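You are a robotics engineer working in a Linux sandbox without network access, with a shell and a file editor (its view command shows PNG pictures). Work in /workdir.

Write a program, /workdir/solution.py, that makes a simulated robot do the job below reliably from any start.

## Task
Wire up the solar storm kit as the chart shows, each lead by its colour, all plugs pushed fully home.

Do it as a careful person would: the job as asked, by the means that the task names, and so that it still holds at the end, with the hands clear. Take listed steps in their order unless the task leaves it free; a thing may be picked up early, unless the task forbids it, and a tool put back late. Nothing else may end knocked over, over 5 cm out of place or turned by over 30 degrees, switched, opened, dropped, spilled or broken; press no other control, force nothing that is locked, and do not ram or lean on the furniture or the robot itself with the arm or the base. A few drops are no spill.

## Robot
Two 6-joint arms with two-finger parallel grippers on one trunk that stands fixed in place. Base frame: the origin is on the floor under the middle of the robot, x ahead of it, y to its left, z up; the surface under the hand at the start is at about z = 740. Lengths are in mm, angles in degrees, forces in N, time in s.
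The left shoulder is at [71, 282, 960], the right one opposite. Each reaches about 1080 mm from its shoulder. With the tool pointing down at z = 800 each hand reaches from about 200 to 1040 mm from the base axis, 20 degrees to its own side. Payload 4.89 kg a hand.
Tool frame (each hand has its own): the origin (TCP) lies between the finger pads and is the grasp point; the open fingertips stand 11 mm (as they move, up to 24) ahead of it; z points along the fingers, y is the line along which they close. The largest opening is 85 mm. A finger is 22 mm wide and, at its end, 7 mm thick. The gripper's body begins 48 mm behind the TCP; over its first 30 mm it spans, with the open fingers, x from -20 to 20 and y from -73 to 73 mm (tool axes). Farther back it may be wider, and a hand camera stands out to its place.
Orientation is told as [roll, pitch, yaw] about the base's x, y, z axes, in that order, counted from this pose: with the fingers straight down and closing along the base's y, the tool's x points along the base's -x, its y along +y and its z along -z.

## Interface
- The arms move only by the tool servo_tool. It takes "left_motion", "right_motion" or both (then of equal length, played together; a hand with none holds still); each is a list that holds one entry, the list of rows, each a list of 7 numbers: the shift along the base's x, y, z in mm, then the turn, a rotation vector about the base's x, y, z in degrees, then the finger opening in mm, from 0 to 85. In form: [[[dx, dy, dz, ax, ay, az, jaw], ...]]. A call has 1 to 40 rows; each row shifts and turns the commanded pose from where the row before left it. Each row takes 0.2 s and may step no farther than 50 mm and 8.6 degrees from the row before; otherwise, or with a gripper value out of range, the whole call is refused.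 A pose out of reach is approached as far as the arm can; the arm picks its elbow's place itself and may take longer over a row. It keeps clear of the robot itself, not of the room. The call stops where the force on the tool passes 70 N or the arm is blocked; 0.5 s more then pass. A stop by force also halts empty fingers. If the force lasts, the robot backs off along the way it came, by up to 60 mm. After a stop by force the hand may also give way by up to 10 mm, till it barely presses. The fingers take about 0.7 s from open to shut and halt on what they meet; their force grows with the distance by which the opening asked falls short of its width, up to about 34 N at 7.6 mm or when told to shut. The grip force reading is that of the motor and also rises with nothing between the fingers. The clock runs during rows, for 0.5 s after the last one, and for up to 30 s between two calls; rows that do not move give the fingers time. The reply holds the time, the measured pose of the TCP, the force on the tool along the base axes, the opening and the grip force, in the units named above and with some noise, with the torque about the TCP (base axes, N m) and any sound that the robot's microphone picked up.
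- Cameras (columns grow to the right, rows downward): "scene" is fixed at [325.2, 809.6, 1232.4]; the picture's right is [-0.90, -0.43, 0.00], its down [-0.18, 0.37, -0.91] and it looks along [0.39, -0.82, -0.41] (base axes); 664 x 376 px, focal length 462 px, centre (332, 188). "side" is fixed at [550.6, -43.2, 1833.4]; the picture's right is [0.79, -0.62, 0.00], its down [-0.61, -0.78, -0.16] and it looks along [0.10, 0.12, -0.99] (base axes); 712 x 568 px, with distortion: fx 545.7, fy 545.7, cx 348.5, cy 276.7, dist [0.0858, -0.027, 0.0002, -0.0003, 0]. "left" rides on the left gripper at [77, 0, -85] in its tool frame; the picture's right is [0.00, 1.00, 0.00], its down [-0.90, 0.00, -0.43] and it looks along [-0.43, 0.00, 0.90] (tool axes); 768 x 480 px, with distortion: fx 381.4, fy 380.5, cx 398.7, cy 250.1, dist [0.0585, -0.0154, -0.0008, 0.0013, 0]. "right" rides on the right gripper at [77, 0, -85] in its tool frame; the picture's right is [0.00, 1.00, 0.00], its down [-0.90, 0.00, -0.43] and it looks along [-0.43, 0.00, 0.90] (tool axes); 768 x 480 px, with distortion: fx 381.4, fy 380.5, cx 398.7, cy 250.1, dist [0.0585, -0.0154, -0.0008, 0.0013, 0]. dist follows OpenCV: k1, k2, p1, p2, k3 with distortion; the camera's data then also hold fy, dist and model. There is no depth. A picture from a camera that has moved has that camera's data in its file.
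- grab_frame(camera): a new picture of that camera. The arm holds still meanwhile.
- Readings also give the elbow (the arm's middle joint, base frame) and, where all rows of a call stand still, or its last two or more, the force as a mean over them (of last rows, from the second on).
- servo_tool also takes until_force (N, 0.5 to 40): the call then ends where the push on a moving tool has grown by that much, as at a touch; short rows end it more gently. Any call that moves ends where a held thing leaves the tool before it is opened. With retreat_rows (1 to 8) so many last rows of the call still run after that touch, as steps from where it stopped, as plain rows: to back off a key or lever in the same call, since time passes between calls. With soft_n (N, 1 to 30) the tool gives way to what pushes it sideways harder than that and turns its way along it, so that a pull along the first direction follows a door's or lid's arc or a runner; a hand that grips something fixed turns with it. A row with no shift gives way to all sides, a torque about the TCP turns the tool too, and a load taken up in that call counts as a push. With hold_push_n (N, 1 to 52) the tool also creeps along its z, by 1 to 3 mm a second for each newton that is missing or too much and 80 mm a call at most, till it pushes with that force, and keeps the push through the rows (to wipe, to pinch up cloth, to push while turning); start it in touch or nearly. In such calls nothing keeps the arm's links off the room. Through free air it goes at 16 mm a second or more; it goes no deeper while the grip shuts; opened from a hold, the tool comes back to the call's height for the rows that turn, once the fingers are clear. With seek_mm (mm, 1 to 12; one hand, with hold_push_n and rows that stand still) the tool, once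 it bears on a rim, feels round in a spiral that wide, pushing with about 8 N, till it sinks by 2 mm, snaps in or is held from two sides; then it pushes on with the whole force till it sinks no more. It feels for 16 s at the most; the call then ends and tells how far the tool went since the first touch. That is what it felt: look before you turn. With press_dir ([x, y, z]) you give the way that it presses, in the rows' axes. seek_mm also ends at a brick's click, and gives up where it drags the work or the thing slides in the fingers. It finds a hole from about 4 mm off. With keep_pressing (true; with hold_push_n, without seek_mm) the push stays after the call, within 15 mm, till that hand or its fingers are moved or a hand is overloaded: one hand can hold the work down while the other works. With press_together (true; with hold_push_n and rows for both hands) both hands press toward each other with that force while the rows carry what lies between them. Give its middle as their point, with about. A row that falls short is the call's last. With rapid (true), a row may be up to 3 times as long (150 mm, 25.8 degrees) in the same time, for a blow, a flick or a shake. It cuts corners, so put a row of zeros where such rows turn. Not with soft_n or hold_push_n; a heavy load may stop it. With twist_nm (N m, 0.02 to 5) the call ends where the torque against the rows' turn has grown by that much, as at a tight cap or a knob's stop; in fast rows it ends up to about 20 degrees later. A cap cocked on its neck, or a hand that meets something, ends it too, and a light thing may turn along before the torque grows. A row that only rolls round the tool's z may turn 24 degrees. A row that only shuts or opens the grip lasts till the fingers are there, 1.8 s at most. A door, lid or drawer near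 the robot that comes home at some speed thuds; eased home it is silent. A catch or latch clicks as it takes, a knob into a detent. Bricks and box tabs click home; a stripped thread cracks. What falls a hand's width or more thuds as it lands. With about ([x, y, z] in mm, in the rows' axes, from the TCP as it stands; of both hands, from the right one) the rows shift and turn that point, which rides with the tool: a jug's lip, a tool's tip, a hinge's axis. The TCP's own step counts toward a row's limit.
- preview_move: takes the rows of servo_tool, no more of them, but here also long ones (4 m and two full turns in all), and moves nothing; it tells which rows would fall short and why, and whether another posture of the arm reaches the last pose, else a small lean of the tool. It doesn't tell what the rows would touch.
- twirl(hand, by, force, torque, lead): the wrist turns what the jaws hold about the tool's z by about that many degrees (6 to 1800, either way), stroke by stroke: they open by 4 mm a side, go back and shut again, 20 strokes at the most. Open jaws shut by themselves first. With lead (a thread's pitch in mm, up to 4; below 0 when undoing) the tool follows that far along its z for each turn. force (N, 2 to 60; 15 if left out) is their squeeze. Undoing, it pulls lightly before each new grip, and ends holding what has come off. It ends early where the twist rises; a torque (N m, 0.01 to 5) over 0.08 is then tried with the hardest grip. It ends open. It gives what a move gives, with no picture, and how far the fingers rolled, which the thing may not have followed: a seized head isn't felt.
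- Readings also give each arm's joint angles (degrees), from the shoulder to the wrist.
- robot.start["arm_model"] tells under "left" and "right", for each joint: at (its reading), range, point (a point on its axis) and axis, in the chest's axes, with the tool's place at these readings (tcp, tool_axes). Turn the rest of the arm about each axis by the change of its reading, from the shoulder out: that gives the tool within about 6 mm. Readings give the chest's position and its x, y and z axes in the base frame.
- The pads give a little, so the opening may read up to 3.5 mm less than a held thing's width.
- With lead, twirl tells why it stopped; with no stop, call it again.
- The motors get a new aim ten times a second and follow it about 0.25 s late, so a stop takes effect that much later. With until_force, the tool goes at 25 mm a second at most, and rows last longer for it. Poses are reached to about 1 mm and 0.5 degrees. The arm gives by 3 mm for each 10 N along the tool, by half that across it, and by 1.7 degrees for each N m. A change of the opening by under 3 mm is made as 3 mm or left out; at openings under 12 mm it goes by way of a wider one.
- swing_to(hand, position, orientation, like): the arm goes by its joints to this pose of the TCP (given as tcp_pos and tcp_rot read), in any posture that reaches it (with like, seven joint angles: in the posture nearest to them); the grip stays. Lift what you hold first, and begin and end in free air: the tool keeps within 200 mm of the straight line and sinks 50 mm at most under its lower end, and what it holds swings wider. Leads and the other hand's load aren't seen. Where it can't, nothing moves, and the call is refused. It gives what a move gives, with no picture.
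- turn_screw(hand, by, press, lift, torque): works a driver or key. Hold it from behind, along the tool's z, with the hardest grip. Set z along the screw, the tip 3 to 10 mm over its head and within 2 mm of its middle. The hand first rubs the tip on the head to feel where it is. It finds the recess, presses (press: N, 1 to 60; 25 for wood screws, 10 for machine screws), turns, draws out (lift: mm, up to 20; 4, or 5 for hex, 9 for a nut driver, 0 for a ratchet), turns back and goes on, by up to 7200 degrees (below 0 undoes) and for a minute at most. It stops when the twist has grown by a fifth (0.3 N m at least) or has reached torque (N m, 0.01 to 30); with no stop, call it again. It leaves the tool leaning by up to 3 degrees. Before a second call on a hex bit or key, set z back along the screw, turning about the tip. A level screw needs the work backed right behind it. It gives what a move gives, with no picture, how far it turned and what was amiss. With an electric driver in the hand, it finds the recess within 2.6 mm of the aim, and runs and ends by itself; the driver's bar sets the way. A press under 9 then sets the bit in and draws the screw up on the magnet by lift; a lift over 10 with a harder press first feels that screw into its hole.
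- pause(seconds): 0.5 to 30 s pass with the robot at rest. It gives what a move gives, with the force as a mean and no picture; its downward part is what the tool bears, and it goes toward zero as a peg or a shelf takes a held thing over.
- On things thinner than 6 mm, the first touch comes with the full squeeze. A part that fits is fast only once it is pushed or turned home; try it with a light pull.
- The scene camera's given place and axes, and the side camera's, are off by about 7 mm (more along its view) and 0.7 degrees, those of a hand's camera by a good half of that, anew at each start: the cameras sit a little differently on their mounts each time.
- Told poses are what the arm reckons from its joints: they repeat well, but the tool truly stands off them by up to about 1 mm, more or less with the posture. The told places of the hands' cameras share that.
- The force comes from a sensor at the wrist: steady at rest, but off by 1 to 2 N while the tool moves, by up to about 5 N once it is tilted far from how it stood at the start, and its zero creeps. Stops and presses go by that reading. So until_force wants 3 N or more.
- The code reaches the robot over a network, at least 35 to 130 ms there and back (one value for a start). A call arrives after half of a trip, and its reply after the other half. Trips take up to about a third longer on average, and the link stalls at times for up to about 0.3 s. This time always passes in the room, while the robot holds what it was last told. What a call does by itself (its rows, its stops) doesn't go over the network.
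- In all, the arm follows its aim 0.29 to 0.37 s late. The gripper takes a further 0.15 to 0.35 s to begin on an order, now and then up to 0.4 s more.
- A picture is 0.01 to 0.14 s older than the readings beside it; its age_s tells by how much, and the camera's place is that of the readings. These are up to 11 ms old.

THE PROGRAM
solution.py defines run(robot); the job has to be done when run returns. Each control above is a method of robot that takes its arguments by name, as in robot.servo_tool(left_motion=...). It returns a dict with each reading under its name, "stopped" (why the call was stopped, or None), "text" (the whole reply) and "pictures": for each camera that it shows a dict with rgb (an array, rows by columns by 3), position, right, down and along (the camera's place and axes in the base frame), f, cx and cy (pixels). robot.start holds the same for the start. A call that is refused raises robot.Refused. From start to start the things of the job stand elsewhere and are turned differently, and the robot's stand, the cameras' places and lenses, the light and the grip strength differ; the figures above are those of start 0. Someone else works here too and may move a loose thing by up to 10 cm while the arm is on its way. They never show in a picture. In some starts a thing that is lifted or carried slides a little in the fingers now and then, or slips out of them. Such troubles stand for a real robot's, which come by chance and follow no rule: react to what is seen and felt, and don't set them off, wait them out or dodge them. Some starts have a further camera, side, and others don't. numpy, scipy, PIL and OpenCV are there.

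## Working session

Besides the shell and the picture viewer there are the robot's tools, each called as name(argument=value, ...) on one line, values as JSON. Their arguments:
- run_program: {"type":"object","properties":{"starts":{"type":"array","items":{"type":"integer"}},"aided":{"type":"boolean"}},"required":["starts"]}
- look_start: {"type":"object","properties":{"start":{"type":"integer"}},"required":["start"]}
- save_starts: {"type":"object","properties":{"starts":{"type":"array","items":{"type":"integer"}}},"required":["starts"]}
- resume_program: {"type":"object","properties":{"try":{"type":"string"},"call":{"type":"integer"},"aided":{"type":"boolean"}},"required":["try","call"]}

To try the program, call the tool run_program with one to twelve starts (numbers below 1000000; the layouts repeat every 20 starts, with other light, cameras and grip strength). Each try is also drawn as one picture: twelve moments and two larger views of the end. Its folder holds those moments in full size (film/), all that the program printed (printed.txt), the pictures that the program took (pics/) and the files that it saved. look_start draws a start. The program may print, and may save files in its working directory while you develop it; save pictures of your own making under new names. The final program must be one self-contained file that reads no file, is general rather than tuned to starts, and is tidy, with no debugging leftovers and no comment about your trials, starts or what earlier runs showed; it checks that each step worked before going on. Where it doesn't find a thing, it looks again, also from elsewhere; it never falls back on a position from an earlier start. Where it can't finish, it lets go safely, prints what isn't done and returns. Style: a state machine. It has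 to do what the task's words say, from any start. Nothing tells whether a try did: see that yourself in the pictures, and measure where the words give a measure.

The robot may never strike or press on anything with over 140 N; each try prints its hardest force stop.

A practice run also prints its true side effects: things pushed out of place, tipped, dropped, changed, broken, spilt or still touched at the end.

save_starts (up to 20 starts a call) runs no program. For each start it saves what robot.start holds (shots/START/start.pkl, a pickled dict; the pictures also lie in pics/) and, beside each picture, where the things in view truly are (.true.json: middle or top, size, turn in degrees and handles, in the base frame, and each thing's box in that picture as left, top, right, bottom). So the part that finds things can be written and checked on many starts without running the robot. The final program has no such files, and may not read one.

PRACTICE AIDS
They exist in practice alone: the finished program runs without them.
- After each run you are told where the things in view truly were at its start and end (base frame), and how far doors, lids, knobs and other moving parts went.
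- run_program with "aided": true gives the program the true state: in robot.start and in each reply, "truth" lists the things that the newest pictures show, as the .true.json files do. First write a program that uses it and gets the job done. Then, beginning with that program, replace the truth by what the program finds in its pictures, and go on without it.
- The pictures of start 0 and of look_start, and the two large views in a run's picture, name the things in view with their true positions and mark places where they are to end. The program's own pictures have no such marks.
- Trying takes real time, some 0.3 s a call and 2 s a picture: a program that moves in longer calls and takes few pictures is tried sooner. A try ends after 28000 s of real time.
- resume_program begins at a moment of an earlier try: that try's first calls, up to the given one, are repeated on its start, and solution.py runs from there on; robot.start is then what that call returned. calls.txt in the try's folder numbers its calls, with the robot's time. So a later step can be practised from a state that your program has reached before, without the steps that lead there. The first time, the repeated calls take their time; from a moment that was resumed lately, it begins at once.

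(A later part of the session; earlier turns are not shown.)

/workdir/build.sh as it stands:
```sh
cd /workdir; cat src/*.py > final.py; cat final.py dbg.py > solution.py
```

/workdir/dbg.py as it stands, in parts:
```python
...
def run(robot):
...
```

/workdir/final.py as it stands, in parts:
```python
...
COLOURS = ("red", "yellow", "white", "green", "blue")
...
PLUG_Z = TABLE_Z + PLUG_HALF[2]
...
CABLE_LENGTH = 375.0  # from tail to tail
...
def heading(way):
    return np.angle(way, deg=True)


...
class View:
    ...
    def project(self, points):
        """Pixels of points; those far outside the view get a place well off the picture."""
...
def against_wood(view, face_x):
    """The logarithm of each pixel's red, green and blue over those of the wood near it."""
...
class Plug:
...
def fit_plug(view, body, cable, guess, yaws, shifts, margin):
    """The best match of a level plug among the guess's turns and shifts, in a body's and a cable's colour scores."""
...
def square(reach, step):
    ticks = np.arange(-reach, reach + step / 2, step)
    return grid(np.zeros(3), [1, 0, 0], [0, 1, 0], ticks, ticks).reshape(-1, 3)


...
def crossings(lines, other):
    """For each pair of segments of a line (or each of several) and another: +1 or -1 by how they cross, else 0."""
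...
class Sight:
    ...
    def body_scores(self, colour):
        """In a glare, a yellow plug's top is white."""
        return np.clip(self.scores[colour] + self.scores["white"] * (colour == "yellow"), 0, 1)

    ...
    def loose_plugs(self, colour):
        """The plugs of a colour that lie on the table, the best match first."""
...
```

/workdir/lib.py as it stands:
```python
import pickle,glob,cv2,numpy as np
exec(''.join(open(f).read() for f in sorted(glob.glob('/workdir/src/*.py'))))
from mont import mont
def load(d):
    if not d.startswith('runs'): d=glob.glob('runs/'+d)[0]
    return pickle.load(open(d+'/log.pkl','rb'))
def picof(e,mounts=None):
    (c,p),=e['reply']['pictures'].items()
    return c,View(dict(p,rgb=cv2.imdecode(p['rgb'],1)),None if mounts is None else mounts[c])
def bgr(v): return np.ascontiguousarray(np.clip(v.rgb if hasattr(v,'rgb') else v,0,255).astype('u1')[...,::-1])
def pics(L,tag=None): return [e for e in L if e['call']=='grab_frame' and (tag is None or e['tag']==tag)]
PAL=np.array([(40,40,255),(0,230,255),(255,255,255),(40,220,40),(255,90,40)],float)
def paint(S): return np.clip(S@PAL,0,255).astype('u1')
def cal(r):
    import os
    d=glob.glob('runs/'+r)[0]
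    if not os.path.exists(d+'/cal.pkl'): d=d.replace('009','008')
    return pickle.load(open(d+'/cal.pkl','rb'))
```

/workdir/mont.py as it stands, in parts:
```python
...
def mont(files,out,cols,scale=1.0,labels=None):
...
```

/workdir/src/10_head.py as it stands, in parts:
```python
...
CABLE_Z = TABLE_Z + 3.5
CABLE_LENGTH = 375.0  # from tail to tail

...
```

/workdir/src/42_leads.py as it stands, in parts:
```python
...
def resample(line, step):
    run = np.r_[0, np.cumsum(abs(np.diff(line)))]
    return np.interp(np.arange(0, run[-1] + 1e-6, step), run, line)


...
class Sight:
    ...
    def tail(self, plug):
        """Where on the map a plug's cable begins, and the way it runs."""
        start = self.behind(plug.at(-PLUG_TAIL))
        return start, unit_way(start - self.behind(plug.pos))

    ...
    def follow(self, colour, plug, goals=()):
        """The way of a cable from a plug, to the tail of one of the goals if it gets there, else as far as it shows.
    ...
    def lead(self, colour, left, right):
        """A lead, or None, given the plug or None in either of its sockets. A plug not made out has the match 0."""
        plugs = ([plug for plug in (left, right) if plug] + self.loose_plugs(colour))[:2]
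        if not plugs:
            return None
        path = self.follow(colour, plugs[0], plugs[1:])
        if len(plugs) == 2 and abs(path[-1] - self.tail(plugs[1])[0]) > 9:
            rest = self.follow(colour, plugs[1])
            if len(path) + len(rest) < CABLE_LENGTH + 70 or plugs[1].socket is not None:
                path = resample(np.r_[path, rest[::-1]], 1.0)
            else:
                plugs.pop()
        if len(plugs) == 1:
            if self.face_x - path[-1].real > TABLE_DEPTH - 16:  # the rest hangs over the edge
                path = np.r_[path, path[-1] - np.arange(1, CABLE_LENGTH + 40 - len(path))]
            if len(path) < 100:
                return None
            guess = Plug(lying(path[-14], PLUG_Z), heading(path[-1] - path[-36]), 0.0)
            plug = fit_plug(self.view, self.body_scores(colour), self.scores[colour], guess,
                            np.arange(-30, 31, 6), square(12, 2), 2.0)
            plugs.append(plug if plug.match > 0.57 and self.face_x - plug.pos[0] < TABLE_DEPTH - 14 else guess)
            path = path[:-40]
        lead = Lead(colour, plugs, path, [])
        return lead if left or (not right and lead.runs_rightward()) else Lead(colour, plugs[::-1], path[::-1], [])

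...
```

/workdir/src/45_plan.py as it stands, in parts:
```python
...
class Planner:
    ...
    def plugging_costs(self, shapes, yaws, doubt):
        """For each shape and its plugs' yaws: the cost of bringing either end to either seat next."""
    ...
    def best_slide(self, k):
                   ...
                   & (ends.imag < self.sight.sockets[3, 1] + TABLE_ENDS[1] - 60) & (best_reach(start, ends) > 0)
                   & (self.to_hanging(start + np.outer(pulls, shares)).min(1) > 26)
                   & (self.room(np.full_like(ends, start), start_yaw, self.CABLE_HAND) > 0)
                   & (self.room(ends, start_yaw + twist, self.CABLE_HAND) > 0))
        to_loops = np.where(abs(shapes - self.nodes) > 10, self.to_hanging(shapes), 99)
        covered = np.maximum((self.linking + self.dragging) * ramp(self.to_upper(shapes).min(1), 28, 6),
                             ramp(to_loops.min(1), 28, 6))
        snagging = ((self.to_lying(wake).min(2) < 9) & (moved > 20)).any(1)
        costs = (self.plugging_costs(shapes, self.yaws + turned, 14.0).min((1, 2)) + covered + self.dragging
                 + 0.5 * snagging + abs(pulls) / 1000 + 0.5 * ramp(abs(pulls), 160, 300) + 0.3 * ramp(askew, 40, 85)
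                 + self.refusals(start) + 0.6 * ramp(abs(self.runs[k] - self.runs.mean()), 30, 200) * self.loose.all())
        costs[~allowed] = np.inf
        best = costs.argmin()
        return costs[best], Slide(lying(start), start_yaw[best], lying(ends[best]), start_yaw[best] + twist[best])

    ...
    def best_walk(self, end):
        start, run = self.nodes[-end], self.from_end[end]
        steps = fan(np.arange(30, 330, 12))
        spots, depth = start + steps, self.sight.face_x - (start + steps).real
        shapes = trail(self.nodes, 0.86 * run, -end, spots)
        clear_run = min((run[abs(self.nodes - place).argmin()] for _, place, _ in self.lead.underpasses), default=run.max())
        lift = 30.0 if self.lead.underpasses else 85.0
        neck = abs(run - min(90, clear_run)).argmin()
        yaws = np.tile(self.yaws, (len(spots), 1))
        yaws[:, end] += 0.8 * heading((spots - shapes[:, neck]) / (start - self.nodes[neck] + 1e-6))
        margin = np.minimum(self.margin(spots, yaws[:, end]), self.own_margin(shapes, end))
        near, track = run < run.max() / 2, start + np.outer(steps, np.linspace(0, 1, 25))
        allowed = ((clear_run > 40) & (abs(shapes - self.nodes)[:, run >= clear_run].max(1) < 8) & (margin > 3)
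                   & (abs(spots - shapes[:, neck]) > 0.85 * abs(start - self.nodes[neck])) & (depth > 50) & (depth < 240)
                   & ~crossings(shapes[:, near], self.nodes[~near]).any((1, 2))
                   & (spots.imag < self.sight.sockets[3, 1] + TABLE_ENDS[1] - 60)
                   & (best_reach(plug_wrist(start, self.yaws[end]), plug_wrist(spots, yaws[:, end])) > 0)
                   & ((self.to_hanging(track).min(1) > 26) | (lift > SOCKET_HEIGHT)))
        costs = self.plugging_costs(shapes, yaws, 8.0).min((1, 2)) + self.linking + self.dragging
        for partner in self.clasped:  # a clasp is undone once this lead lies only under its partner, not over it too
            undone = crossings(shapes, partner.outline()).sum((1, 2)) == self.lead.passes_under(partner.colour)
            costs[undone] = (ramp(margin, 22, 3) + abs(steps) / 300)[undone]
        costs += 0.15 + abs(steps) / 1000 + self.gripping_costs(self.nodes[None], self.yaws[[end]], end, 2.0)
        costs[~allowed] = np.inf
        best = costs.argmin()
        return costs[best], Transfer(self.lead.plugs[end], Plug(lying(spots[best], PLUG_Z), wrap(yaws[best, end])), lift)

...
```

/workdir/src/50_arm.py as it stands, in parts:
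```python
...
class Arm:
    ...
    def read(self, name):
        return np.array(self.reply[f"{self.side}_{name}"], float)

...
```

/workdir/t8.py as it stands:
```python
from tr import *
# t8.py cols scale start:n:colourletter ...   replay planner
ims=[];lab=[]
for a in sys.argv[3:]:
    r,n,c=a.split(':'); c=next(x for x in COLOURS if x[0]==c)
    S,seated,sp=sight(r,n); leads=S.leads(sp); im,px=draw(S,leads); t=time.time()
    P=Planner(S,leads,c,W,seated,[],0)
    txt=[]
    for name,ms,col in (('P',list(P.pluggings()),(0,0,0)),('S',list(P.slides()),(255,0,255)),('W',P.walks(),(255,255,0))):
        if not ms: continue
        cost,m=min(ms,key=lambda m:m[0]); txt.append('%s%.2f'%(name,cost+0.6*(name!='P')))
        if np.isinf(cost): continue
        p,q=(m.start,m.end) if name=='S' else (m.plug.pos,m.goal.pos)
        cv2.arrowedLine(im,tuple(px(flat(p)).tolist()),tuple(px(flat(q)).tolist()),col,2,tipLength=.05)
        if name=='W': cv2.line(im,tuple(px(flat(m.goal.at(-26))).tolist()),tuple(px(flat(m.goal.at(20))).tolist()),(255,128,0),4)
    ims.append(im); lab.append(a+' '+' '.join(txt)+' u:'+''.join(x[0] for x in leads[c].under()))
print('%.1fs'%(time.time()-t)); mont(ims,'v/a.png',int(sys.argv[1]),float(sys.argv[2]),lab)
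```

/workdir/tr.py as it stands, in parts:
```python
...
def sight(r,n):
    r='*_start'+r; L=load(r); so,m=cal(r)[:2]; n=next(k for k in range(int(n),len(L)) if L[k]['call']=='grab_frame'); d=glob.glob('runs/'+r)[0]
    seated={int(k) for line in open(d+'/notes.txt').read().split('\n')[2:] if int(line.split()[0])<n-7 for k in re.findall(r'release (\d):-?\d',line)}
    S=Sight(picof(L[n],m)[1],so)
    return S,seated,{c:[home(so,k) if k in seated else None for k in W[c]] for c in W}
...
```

View /workdir/v/a.png

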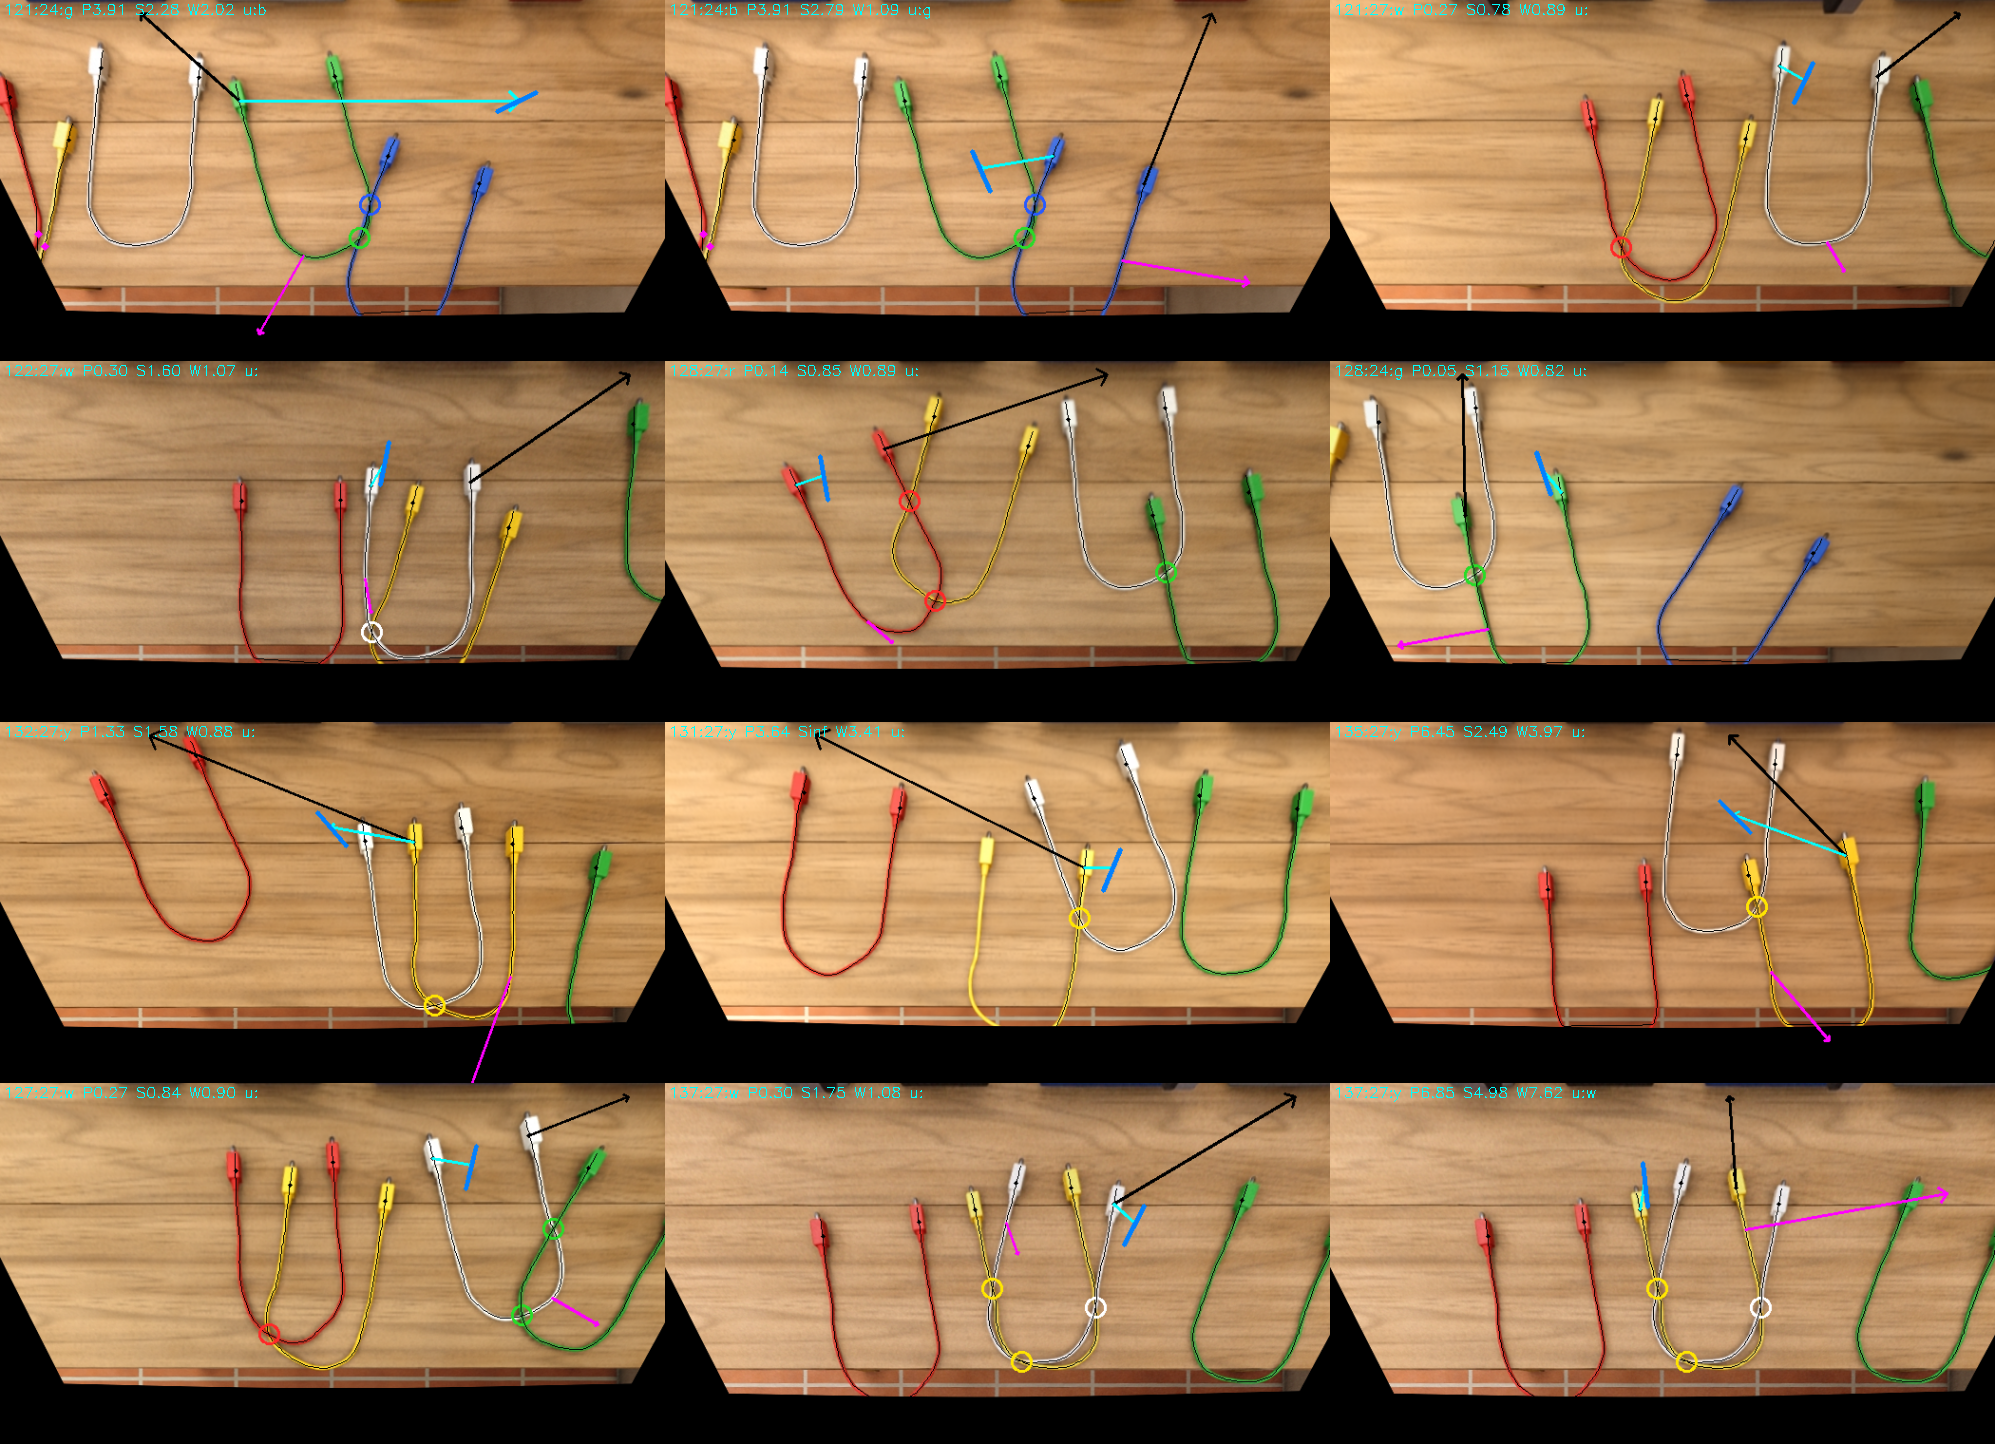

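```bash
cd /workdir && python - <<'E'
s=open('src/45_plan.py').read()
s=s.replace('''        near, track = run < run.max() / 2, start + np.outer(steps, np.linspace(0, 1, 25))
''','''        track, bend = start + np.outer(steps, np.linspace(0, 1, 25)), self.nodes[len(run) // 2]
        opening = heading((start - bend) / (self.nodes[end - 1] - bend))
''')
s=s.replace('''                   & ~crossings(shapes[:, near], self.nodes[~near]).any((1, 2))
''','''                   & ((opening + heading((spots - bend) / (start - bend))) * opening > 0)  # not across its own cable
''')
open('src/45_plan.py','w').write(s)
E
cat > q.py <<'E'
from tr import *
S,seated,sp=sight('131',27)
print([(p.pos.round(),round(p.yaw),round(p.match,2)) for p in S.loose_plugs('yellow')])
g=Plug(np.array([S.face_x-137,S.view.pos[1]+350-338,PLUG_Z]),0.)
p=fit_plug(S.view,S.body_scores('yellow'),S.scores['yellow'],g,np.arange(-20,21,4),square(12,1),2.0); print(p)
u=S.view.project(p.pos).astype(int); w=np.s_[u[1]-45:u[1]+45,u[0]-35:u[0]+35]
sc=np.stack([S.scores[c] for c in COLOURS],-1)
mont([bgr(S.view)[w],paint(sc)[w]],'v/a.png',2,5.0,['',''])
print(S.view.rgb[u[1],u[0]-12:u[0]+13:3].astype(int).tolist())
print(against_wood(S.view,S.face_x)[u[1],u[0]-12:u[0]+13:3].round(2).tolist())
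E
python q.py
```

```text
[(array([656., 139., 746.]), -7, np.float32(1.0)), (array([668., 241., 747.]), -7, np.float32(1.0))]
Plug(pos=array([668.34754698, 241.46558233, 746.50005562]), yaw=np.float64(-7.140455722808838), match=np.float32(0.9962704), socket=None)
[[187, 141, 93], [172, 129, 83], [163, 117, 39], [255, 254, 130], [255, 255, 149], [255, 255, 150], [255, 254, 136], [183, 140, 81], [200, 156, 108]]
[[-0.09000000357627869, -0.10999999940395355, -0.11999999731779099], [-0.17000000178813934, -0.20000000298023224, -0.23999999463558197], [-0.1899999976158142, -0.23999999463558197, -0.7699999809265137], [0.20000000298023224, 0.4300000071525574, 0.1599999964237213], [0.20000000298023224, 0.44999998807907104, 0.3100000023841858], [0.20000000298023224, 0.4399999976158142, 0.3100000023841858], [0.1899999976158142, 0.41999998688697815, 0.1899999976158142], [-0.10999999940395355, -0.10999999940395355, -0.25], [-0.05000000074505806, -0.05000000074505806, -0.019999999552965164]]
```

View /workdir/v/a.png

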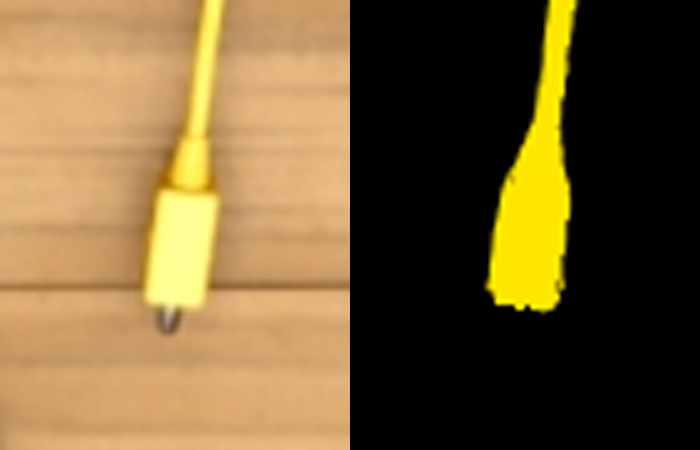

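```bash
cd /workdir && python - <<'E'
s=open('src/42_leads.py').read()
i=s.index("        if len(plugs) == 2 and abs(path[-1]"); j=s.index("        if len(plugs) == 1:")
s=s[:i]+'''        if len(plugs) == 2 and abs(path[-1] - self.tail(plugs[1])[0]) > 9:
            back = self.follow(colour, plugs[1], plugs[:1])
            if abs(back[-1] - path[0]) < 9:
                path = back[::-1]
            elif len(path) + len(back) < CABLE_LENGTH + 70 or plugs[1].match > 0.85:
                path = resample(np.r_[path, back[max(CABLE_LENGTH - len(path), 30)::-1]], 1.0)
            else:
                plugs.pop()
'''+s[j:]
open('src/42_leads.py','w').write(s)
E
sh build.sh; python t8.py 3 0.6 121:24:g 131:27:y 122:27:y; python mock.py 1 1500
```

```text
Traceback (most recent call last):
  File "<string>", line 1440, in run
  File "<string>", line 1375, in run
  File "<string>", line 1428, in g
  File "<string>", line 1404, in g
  File "<string>", line 1219, in survey
  File "<string>", line 1091, in overlook
  File "<string>", line 602, in leads
  File "<string>", line 602, in <genexpr>
  File "<string>", line 570, in lead
TypeError: slice indices must be integers or None or have an __index__ method


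1 2s - find_kit  | read_chart  | measure  
real 5 cpu 6
Traceback (most recent call last):
  File "/workdir/t8.py", line 6, in <module>
    S,seated,sp=sight(r,n); leads=S.leads(sp); im,px=draw(S,leads); t=time.time()
                                  ~~~~~~~^^^^
  File "<string>", line 602, in leads
  File "<string>", line 602, in <genexpr>
  File "<string>", line 570, in lead
TypeError: slice indices must be integers or None or have an __index__ method
```

View /workdir/v/a.png

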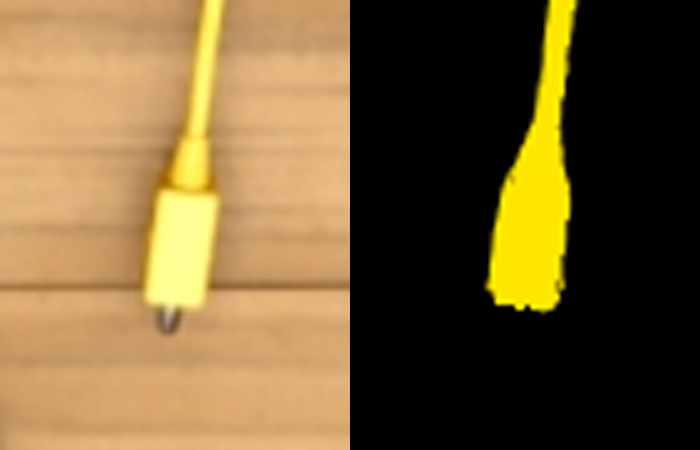

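```bash
cd /workdir && sed -i 's/^CABLE_LENGTH = 375.0/CABLE_LENGTH = 375/' src/10_head.py && sh build.sh; python t8.py 3 0.6 121:24:g 131:27:y 122:27:y; python mock.py 1 1500
```

```text
0.1s
Not done: the red lead is not plugged in at both ends.
Not done: the yellow lead is not plugged in at both ends.
Not done: the white lead is not plugged in at both ends.
Not done: the green lead is not plugged in at both ends.
Not done: the blue lead is not plugged in at both ends.

1 2s - find_kit  | read_chart  | measure  
23 34s - survey y<w g<w r w 
28 39s W plan {78,-14@10 57,-115@10 u:} 0.26 57,-115>#6 | pick fit1.00/1 g13.0 | carry  | insert <snap> push10.0 | release 6:none 
42 58s W plan {78,-14@10 57,-115@10 u:} 0.26 57,-115>#6 | pick fit1.00/1 g13.0 | carry  | insert push0.0 feel0.0(0.0,1.2) feel0.0(0.0,1.2) | withdraw  | set_down  
58 84s W plan {78,-14@10 57,-115@10 u:} 1.26 57,-115>#6 | pick fit1.00/1 g13.0 | carry  | insert push5.0 <snap> push10.0 | release 6:none 
73 107s W plan {78,-14@10 57,-115@10 u:} 1.26 57,-115>#6 | pick fit1.00/1 g13.0 | carry  | insert <snap> push10.0 | release 6:none 
86 126s W plan {78,-14@10 57,-115@10 u:} 1.26 57,-115>#6 | pick fit1.00/1 g13.0 | carry  | insert <snap> push10.0 | release 6:none 
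99 144s B plan {8,-228@-163 0,-486@-2 u:} 1.72 slide 158,-364>193,-358 | slide  
103 151s B plan {8,-228@-163 0,-486@-2 u:} 2.02 slide 157,-345>187,-328 | slide  
107 157s B plan {8,-228@-163 0,-486@-2 u:} 2.33 slide 152,-326>207,-326 | slide  
111 165s B plan {8,-228@-163 0,-486@-2 u:} 2.64 slide 145,-308>199,-298 | slide  
117 173s B plan {8,-228@-163 0,-486@-2 u:} 2.98 slide 158,-384>193,-384 
121 175s W plan {78,-14@10 57,-115@10 u:} 1.26 57,-115>#6 | pick fit1.00/1 g13.0 | carry  | insert push5.0 push5.0 <snap> push10.0 | release 6:none 
138 205s B plan {8,-228@-163 0,-486@-2 u:} 2.98 slide 158,-384>193,-384 | slide  
144 213s B plan {8,-228@-163 0,-486@-2 u:} 3.30 slide 136,-290>188,-271 
148 222s G plan {0,-60@0 
real 135 cpu 135
```

View /workdir/v/a.png

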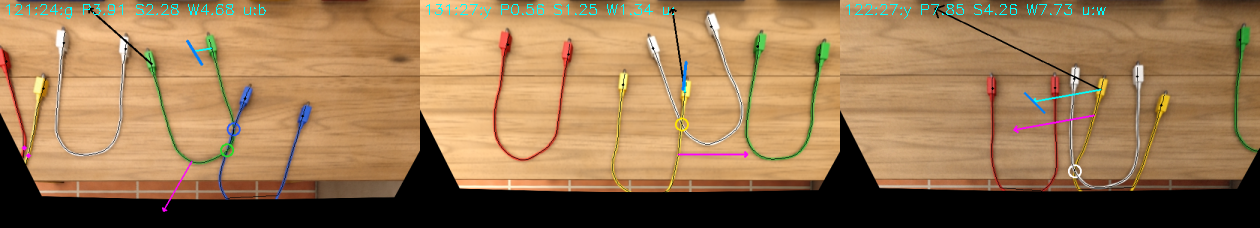

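```bash
cd /workdir && python - <<'E'
s=open('src/45_plan.py').read()
s=s.replace('''        costs = (self.plugging_costs(shapes, self.yaws + turned, 14.0).min((1, 2)) + covered + self.dragging
                 + 0.5 * snagging''','''        costs = (self.plugging_costs(shapes, self.yaws + turned, 14.0).min((1, 2)) + covered
                 + self.dragging * (1 + len(self.clasped)) + 0.5 * snagging
                ''')
open('src/45_plan.py','w').write(s)
E
sh build.sh; grep -n -A4 "costs = (self.plugging_costs(shapes, self.yaws" src/45_plan.py; python -c "import ast;ast.parse(open('solution.py').read())"
```

```text
255:        costs = (self.plugging_costs(shapes, self.yaws + turned, 14.0).min((1, 2)) + covered
256-                 + self.dragging * (1 + len(self.clasped)) + 0.5 * snagging
257-                 + abs(pulls) / 1000 + 0.5 * ramp(abs(pulls), 160, 300) + 0.3 * ramp(askew, 40, 85)
258-                 + self.refusals(start) + 0.6 * ramp(abs(self.runs[k] - self.runs.mean()), 30, 200) * self.loose.all())
259-        costs[~allowed] = np.inf
```

run_program(starts=[141,142,148,152,140,143,149,156])

```text
start 141: the program ran to its end; ended at 372 s after 218 calls; force stops 0; side effects: none; picture: runs/012_start141/film.png
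truly, at the start (base frame, mm): red lead middle [638.0, 278.0, 744.0]; red plug middle [736.0, 355.0, 746.0], turned -78.0 degrees; red plug middle [761.0, 253.0, 746.0], turned -78.0 degrees; yellow lead middle [615.0, 263.0, 743.0]; yellow plug middle [737.0, 285.0, 746.0], turned -100.0 degrees; yellow plug middle [715.0, 190.0, 746.0], turned -103.0 degrees; white lead middle [673.0, 114.0, 743.0]; white plug middle [791.0, 154.0, 746.0], turned -96.0 degrees; white plug middle [780.0, 51.0, 746.0], turned -96.0 degrees; green lead middle [660.0, -71.0, 744.0]; green plug middle [757.0, 9.0, 746.0], turned -76.0 degrees; green plug middle [782.0, -92.0, 746.0], turned -75.0 degrees; blue lead middle [574.0, -164.0, 742.0]; blue plug middle [698.0, -149.0, 747.0], turned -111.0 degrees; blue plug middle [668.0, -246.0, 746.0], turned -108.0 degrees
truly, at the end (base frame, mm): red lead middle [740.0, 247.0, 762.0]; red plug middle [846.0, 335.0, 785.0], turned -90.0 degrees; red plug middle [846.0, 160.0, 785.0], turned -89.0 degrees; yellow lead middle [752.0, 338.0, 767.0]; yellow plug middle [846.0, 470.0, 785.0], turned -90.0 degrees; yellow plug middle [846.0, 208.0, 785.0], turned -90.0 degrees; white lead middle [753.0, -119.0, 772.0]; white plug middle [846.0, -190.0, 785.0], turned -90.0 degrees; white plug middle [846.0, -35.0, 785.0], turned -90.0 degrees; green lead middle [735.0, 61.0, 763.0]; green plug middle [846.0, 112.0, 785.0], turned -90.0 degrees; green plug middle [846.0, 11.0, 785.0], turned -90.0 degrees; blue lead middle [748.0, -198.0, 762.0]; blue plug middle [846.0, -81.0, 785.0], turned -90.0 degrees; blue plug middle [846.0, -315.0, 785.0], turned -90.0 degrees

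start 142: the program ran to its end; ended at 346 s after 189 calls; force stops 0; side effects: none; picture: runs/012_start142/film.png
truly, at the start (base frame, mm): red lead middle [549.0, 321.0, 742.0]; red plug middle [662.0, 374.0, 746.0], turned -89.0 degrees; red plug middle [663.0, 270.0, 746.0], turned -89.0 degrees; yellow lead middle [538.0, 176.0, 742.0]; yellow plug middle [660.0, 194.0, 746.0], turned -104.0 degrees; yellow plug middle [634.0, 93.0, 746.0], turned -106.0 degrees; white lead middle [566.0, 188.0, 744.0]; white plug middle [678.0, 238.0, 746.0], turned -95.0 degrees; white plug middle [681.0, 133.0, 746.0], turned -88.0 degrees; green lead middle [627.0, -84.0, 743.0]; green plug middle [744.0, -39.0, 746.0], turned -93.0 degrees; green plug middle [738.0, -142.0, 746.0], turned -93.0 degrees; blue lead middle [581.0, -209.0, 743.0]; blue plug middle [704.0, -189.0, 746.0], turned -105.0 degrees; blue plug middle [677.0, -289.0, 746.0], turned -105.0 degrees
truly, at the end (base frame, mm): red lead middle [689.0, 248.0, 763.0]; red plug middle [796.0, 335.0, 786.0], turned -90.0 degrees; red plug middle [796.0, 160.0, 785.0], turned -91.0 degrees; yellow lead middle [704.0, 339.0, 762.0]; yellow plug middle [796.0, 470.0, 785.0], turned -90.0 degrees; yellow plug middle [796.0, 208.0, 786.0], turned -91.0 degrees; white lead middle [701.0, -111.0, 775.0]; white plug middle [796.0, -190.0, 785.0], turned -90.0 degrees; white plug middle [796.0, -35.0, 785.0], turned -90.0 degrees; green lead middle [685.0, 62.0, 763.0]; green plug middle [796.0, 112.0, 785.0], turned -90.0 degrees; green plug middle [796.0, 11.0, 786.0], turned -90.0 degrees; blue lead middle [698.0, -197.0, 762.0]; blue plug middle [796.0, -81.0, 785.0], turned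 -90.0 degrees; blue plug middle [796.0, -315.0, 785.0], turned -91.0 degrees

start 148: the program ran to its end; ended at 357 s after 193 calls; force stops 0; side effects: none; picture: runs/012_start148/film.png
truly, at the start (base frame, mm): red lead middle [496.0, 345.0, 744.0]; red plug middle [580.0, 439.0, 746.0], turned -65.0 degrees; red plug middle [618.0, 345.0, 747.0], turned -65.0 degrees; yellow lead middle [528.0, 276.0, 743.0]; yellow plug middle [652.0, 292.0, 746.0], turned -106.0 degrees; yellow plug middle [622.0, 193.0, 746.0], turned -107.0 degrees; white lead middle [543.0, 86.0, 743.0]; white plug middle [649.0, 152.0, 746.0], turned -82.0 degrees; white plug middle [662.0, 49.0, 746.0], turned -82.0 degrees; green lead middle [450.0, -13.0, 743.0]; green plug middle [548.0, 61.0, 747.0], turned -78.0 degrees; green plug middle [573.0, -41.0, 746.0], turned -78.0 degrees; blue lead middle [438.0, -206.0, 742.0]; blue plug middle [562.0, -220.0, 746.0], turned -121.0 degrees; blue plug middle [509.0, -309.0, 746.0], turned -121.0 degrees
truly, at the end (base frame, mm): red lead middle [589.0, 199.0, 763.0]; red plug middle [696.0, 285.0, 786.0], turned -90.0 degrees; red plug middle [696.0, 110.0, 785.0], turned -91.0 degrees; yellow lead middle [602.0, 289.0, 769.0]; yellow plug middle [696.0, 420.0, 786.0], turned -90.0 degrees; yellow plug middle [696.0, 158.0, 786.0], turned -90.0 degrees; white lead middle [602.0, -166.0, 775.0]; white plug middle [696.0, -240.0, 786.0], turned -90.0 degrees; white plug middle [696.0, -85.0, 785.0], turned -90.0 degrees; green lead middle [585.0, 11.0, 764.0]; green plug middle [696.0, 62.0, 786.0], turned -90.0 degrees; green plug middle [696.0, -39.0, 786.0], turned -90.0 degrees; blue lead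 middle [598.0, -248.0, 763.0]; blue plug middle [696.0, -131.0, 785.0], turned -90.0 degrees; blue plug middle [696.0, -365.0, 786.0], turned -90.0 degrees

start 152: the program ran to its end; ended at 404 s after 220 calls; force stops 0; side effects: none; picture: runs/012_start152/film.png
truly, at the start (base frame, mm): red lead middle [601.0, 374.0, 743.0]; red plug middle [685.0, 467.0, 746.0], turned -67.0 degrees; red plug middle [726.0, 371.0, 746.0], turned -67.0 degrees; yellow lead middle [520.0, 88.0, 744.0]; yellow plug middle [635.0, 141.0, 746.0], turned -88.0 degrees; yellow plug middle [632.0, 37.0, 746.0], turned -90.0 degrees; white lead middle [531.0, 125.0, 743.0]; white plug middle [635.0, 193.0, 746.0], turned -81.0 degrees; white plug middle [651.0, 90.0, 746.0], turned -82.0 degrees; green lead middle [485.0, -79.0, 742.0]; green plug middle [607.0, -53.0, 746.0], turned -103.0 degrees; green plug middle [585.0, -154.0, 746.0], turned -103.0 degrees; blue lead middle [545.0, -265.0, 743.0]; blue plug middle [661.0, -219.0, 746.0], turned -93.0 degrees; blue plug middle [656.0, -323.0, 746.0], turned -93.0 degrees
truly, at the end (base frame, mm): red lead middle [653.0, 192.0, 777.0]; red plug middle [746.0, 110.0, 785.0], turned -90.0 degrees; red plug middle [746.0, 285.0, 785.0], turned -89.0 degrees; yellow lead middle [654.0, 289.0, 761.0]; yellow plug middle [746.0, 420.0, 785.0], turned -90.0 degrees; yellow plug middle [746.0, 158.0, 785.0], turned -90.0 degrees; white lead middle [649.0, -162.0, 776.0]; white plug middle [746.0, -240.0, 785.0], turned -90.0 degrees; white plug middle [746.0, -85.0, 784.0], turned -90.0 degrees; green lead middle [635.0, 13.0, 763.0]; green plug middle [746.0, 62.0, 785.0], turned -90.0 degrees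; green plug middle [746.0, -39.0, 785.0], turned -91.0 degrees; blue lead middle [648.0, -248.0, 762.0]; blue plug middle [746.0, -131.0, 785.0], turned -90.0 degrees; blue plug middle [746.0, -365.0, 786.0], turned -90.0 degrees

start 140: the program ran to its end; ended at 393 s after 221 calls; force stops 0; side effects: none; picture: runs/012_start140/film.png
truly, at the start (base frame, mm): red lead middle [515.0, 213.0, 741.0]; red plug middle [581.0, 324.0, 747.0], turned -53.0 degrees; red plug middle [635.0, 231.0, 747.0], turned -55.0 degrees; yellow lead middle [585.0, 140.0, 744.0]; yellow plug middle [709.0, 163.0, 746.0], turned -105.0 degrees; yellow plug middle [682.0, 62.0, 746.0], turned -105.0 degrees; white lead middle [593.0, 80.0, 744.0]; white plug middle [715.0, 102.0, 746.0], turned -104.0 degrees; white plug middle [690.0, 1.0, 746.0], turned -104.0 degrees; green lead middle [588.0, -117.0, 743.0]; green plug middle [708.0, -84.0, 746.0], turned -99.0 degrees; green plug middle [692.0, -186.0, 746.0], turned -99.0 degrees; blue lead middle [638.0, -275.0, 743.0]; blue plug middle [761.0, -260.0, 746.0], turned -107.0 degrees; blue plug middle [730.0, -359.0, 746.0], turned -107.0 degrees
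truly, at the end (base frame, mm): red lead middle [691.0, 195.0, 763.0]; red plug middle [796.0, 285.0, 785.0], turned -90.0 degrees; red plug middle [796.0, 110.0, 785.0], turned -90.0 degrees; yellow lead middle [704.0, 288.0, 761.0]; yellow plug middle [796.0, 420.0, 785.0], turned -89.0 degrees; yellow plug middle [796.0, 158.0, 785.0], turned -91.0 degrees; white lead middle [699.0, -160.0, 777.0]; white plug middle [795.0, -240.0, 786.0], turned -90.0 degrees; white plug middle [796.0, -85.0, 785.0], turned -90.0 degrees; green lead middle [685.0, 9.0, 762.0]; green plug middle [796.0, 62.0, 785.0], turned -90.0 degrees; green plug middle [796.0, -39.0, 785.0], turned -90.0 degrees; blue lead middle [698.0, -248.0, 761.0]; blue plug middle [796.0, -131.0, 785.0], turned -90.0 degrees; blue plug middle [796.0, -365.0, 785.0], turned -90.0 degrees

start 143: the program ran to its end; ended at 352 s after 204 calls; force stops 0; side effects: none; picture: runs/012_start143/film.png
truly, at the start (base frame, mm): red lead middle [524.0, 402.0, 743.0]; red plug middle [647.0, 421.0, 746.0], turned -106.0 degrees; red plug middle [619.0, 321.0, 746.0], turned -106.0 degrees; yellow lead middle [448.0, 88.0, 743.0]; yellow plug middle [574.0, 83.0, 746.0], turned -116.0 degrees; yellow plug middle [525.0, -7.0, 747.0], turned -117.0 degrees; white lead middle [536.0, -15.0, 743.0]; white plug middle [654.0, 27.0, 746.0], turned -95.0 degrees; white plug middle [644.0, -77.0, 746.0], turned -95.0 degrees; green lead middle [464.0, -213.0, 744.0]; green plug middle [524.0, -107.0, 746.0], turned -53.0 degrees; green plug middle [588.0, -186.0, 747.0], turned -57.0 degrees; blue lead middle [490.0, -289.0, 744.0]; blue plug middle [613.0, -265.0, 746.0], turned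 -103.0 degrees; blue plug middle [588.0, -366.0, 746.0], turned -104.0 degrees
truly, at the end (base frame, mm): red lead middle [611.0, 151.0, 765.0]; red plug middle [696.0, 60.0, 785.0], turned -91.0 degrees; red plug middle [696.0, 235.0, 785.0], turned -90.0 degrees; yellow lead middle [603.0, 238.0, 767.0]; yellow plug middle [696.0, 370.0, 786.0], turned -90.0 degrees; yellow plug middle [696.0, 108.0, 785.0], turned -90.0 degrees; white lead middle [601.0, -207.0, 776.0]; white plug middle [696.0, -290.0, 784.0], turned -90.0 degrees; white plug middle [696.0, -135.0, 785.0], turned -90.0 degrees; green lead middle [600.0, -30.0, 765.0]; green plug middle [696.0, -89.0, 785.0], turned -91.0 degrees; green plug middle [696.0, 12.0, 785.0], turned -90.0 degrees; blue lead middle [598.0, -299.0, 762.0]; blue plug middle [696.0, -182.0, 785.0], turned -88.0 degrees; blue plug middle [696.0, -415.0, 785.0], turned -90.0 degrees

start 149: the program ran to its end; ended at 353 s after 206 calls; force stops 0; side effects: none; picture: runs/012_start149/film.png
truly, at the start (base frame, mm): red lead middle [520.0, 273.0, 743.0]; red plug middle [592.0, 376.0, 746.0], turned -60.0 degrees; red plug middle [645.0, 286.0, 746.0], turned -60.0 degrees; yellow lead middle [495.0, 96.0, 744.0]; yellow plug middle [623.0, 106.0, 746.0], turned -110.0 degrees; yellow plug middle [577.0, -1.0, 747.0], turned -115.0 degrees; white lead middle [534.0, -22.0, 743.0]; white plug middle [636.0, 53.0, 746.0], turned -82.0 degrees; white plug middle [656.0, -57.0, 746.0], turned -81.0 degrees; green lead middle [530.0, -150.0, 743.0]; green plug middle [642.0, -94.0, 746.0], turned -88.0 degrees; green plug middle [646.0, -198.0, 746.0], turned -88.0 degrees; blue lead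 middle [504.0, -376.0, 743.0]; blue plug middle [608.0, -306.0, 746.0], turned -81.0 degrees; blue plug middle [624.0, -409.0, 746.0], turned -81.0 degrees
truly, at the end (base frame, mm): red lead middle [589.0, 148.0, 763.0]; red plug middle [696.0, 235.0, 785.0], turned -90.0 degrees; red plug middle [696.0, 60.0, 785.0], turned -90.0 degrees; yellow lead middle [604.0, 238.0, 762.0]; yellow plug middle [696.0, 369.0, 785.0], turned -88.0 degrees; yellow plug middle [696.0, 108.0, 785.0], turned -90.0 degrees; white lead middle [604.0, -220.0, 772.0]; white plug middle [696.0, -290.0, 785.0], turned -90.0 degrees; white plug middle [696.0, -135.0, 785.0], turned -89.0 degrees; green lead middle [585.0, -39.0, 763.0]; green plug middle [696.0, 12.0, 785.0], turned -90.0 degrees; green plug middle [696.0, -89.0, 785.0], turned -89.0 degrees; blue lead middle [598.0, -298.0, 762.0]; blue plug middle [696.0, -181.0, 785.0], turned -89.0 degrees; blue plug middle [696.0, -415.0, 785.0], turned -90.0 degrees

start 156: the program ran to its end; ended at 382 s after 231 calls; force stops 0; side effects: none; picture: runs/012_start156/film.png
truly, at the start (base frame, mm): red lead middle [647.0, 490.0, 743.0]; red plug middle [762.0, 539.0, 746.0], turned -92.0 degrees; red plug middle [759.0, 435.0, 746.0], turned -92.0 degrees; yellow lead middle [587.0, 111.0, 743.0]; yellow plug middle [684.0, 191.0, 746.0], turned -75.0 degrees; yellow plug middle [710.0, 90.0, 746.0], turned -75.0 degrees; white lead middle [609.0, 68.0, 748.0]; white plug middle [714.0, 133.0, 746.0], turned -84.0 degrees; white plug middle [724.0, 29.0, 747.0], turned -84.0 degrees; green lead middle [579.0, -84.0, 743.0]; green plug middle [658.0, 13.0, 746.0], turned -64.0 degrees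; green plug middle [704.0, -80.0, 746.0], turned -64.0 degrees; blue lead middle [651.0, -258.0, 743.0]; blue plug middle [759.0, -197.0, 746.0], turned -85.0 degrees; blue plug middle [768.0, -301.0, 746.0], turned -85.0 degrees
truly, at the end (base frame, mm): red lead middle [708.0, 248.0, 768.0]; red plug middle [796.0, 160.0, 785.0], turned -91.0 degrees; red plug middle [796.0, 335.0, 785.0], turned -89.0 degrees; yellow lead middle [704.0, 339.0, 762.0]; yellow plug middle [796.0, 470.0, 785.0], turned -90.0 degrees; yellow plug middle [796.0, 208.0, 785.0], turned -91.0 degrees; white lead middle [690.0, -119.0, 766.0]; white plug middle [796.0, -35.0, 785.0], turned -90.0 degrees; white plug middle [796.0, -191.0, 785.0], turned -88.0 degrees; green lead middle [685.0, 65.0, 763.0]; green plug middle [796.0, 112.0, 785.0], turned -91.0 degrees; green plug middle [795.0, 11.0, 785.0], turned -91.0 degrees; blue lead middle [698.0, -198.0, 762.0]; blue plug middle [796.0, -81.0, 785.0], turned -90.0 degrees; blue plug middle [796.0, -315.0, 785.0], turned -91.0 degrees
```

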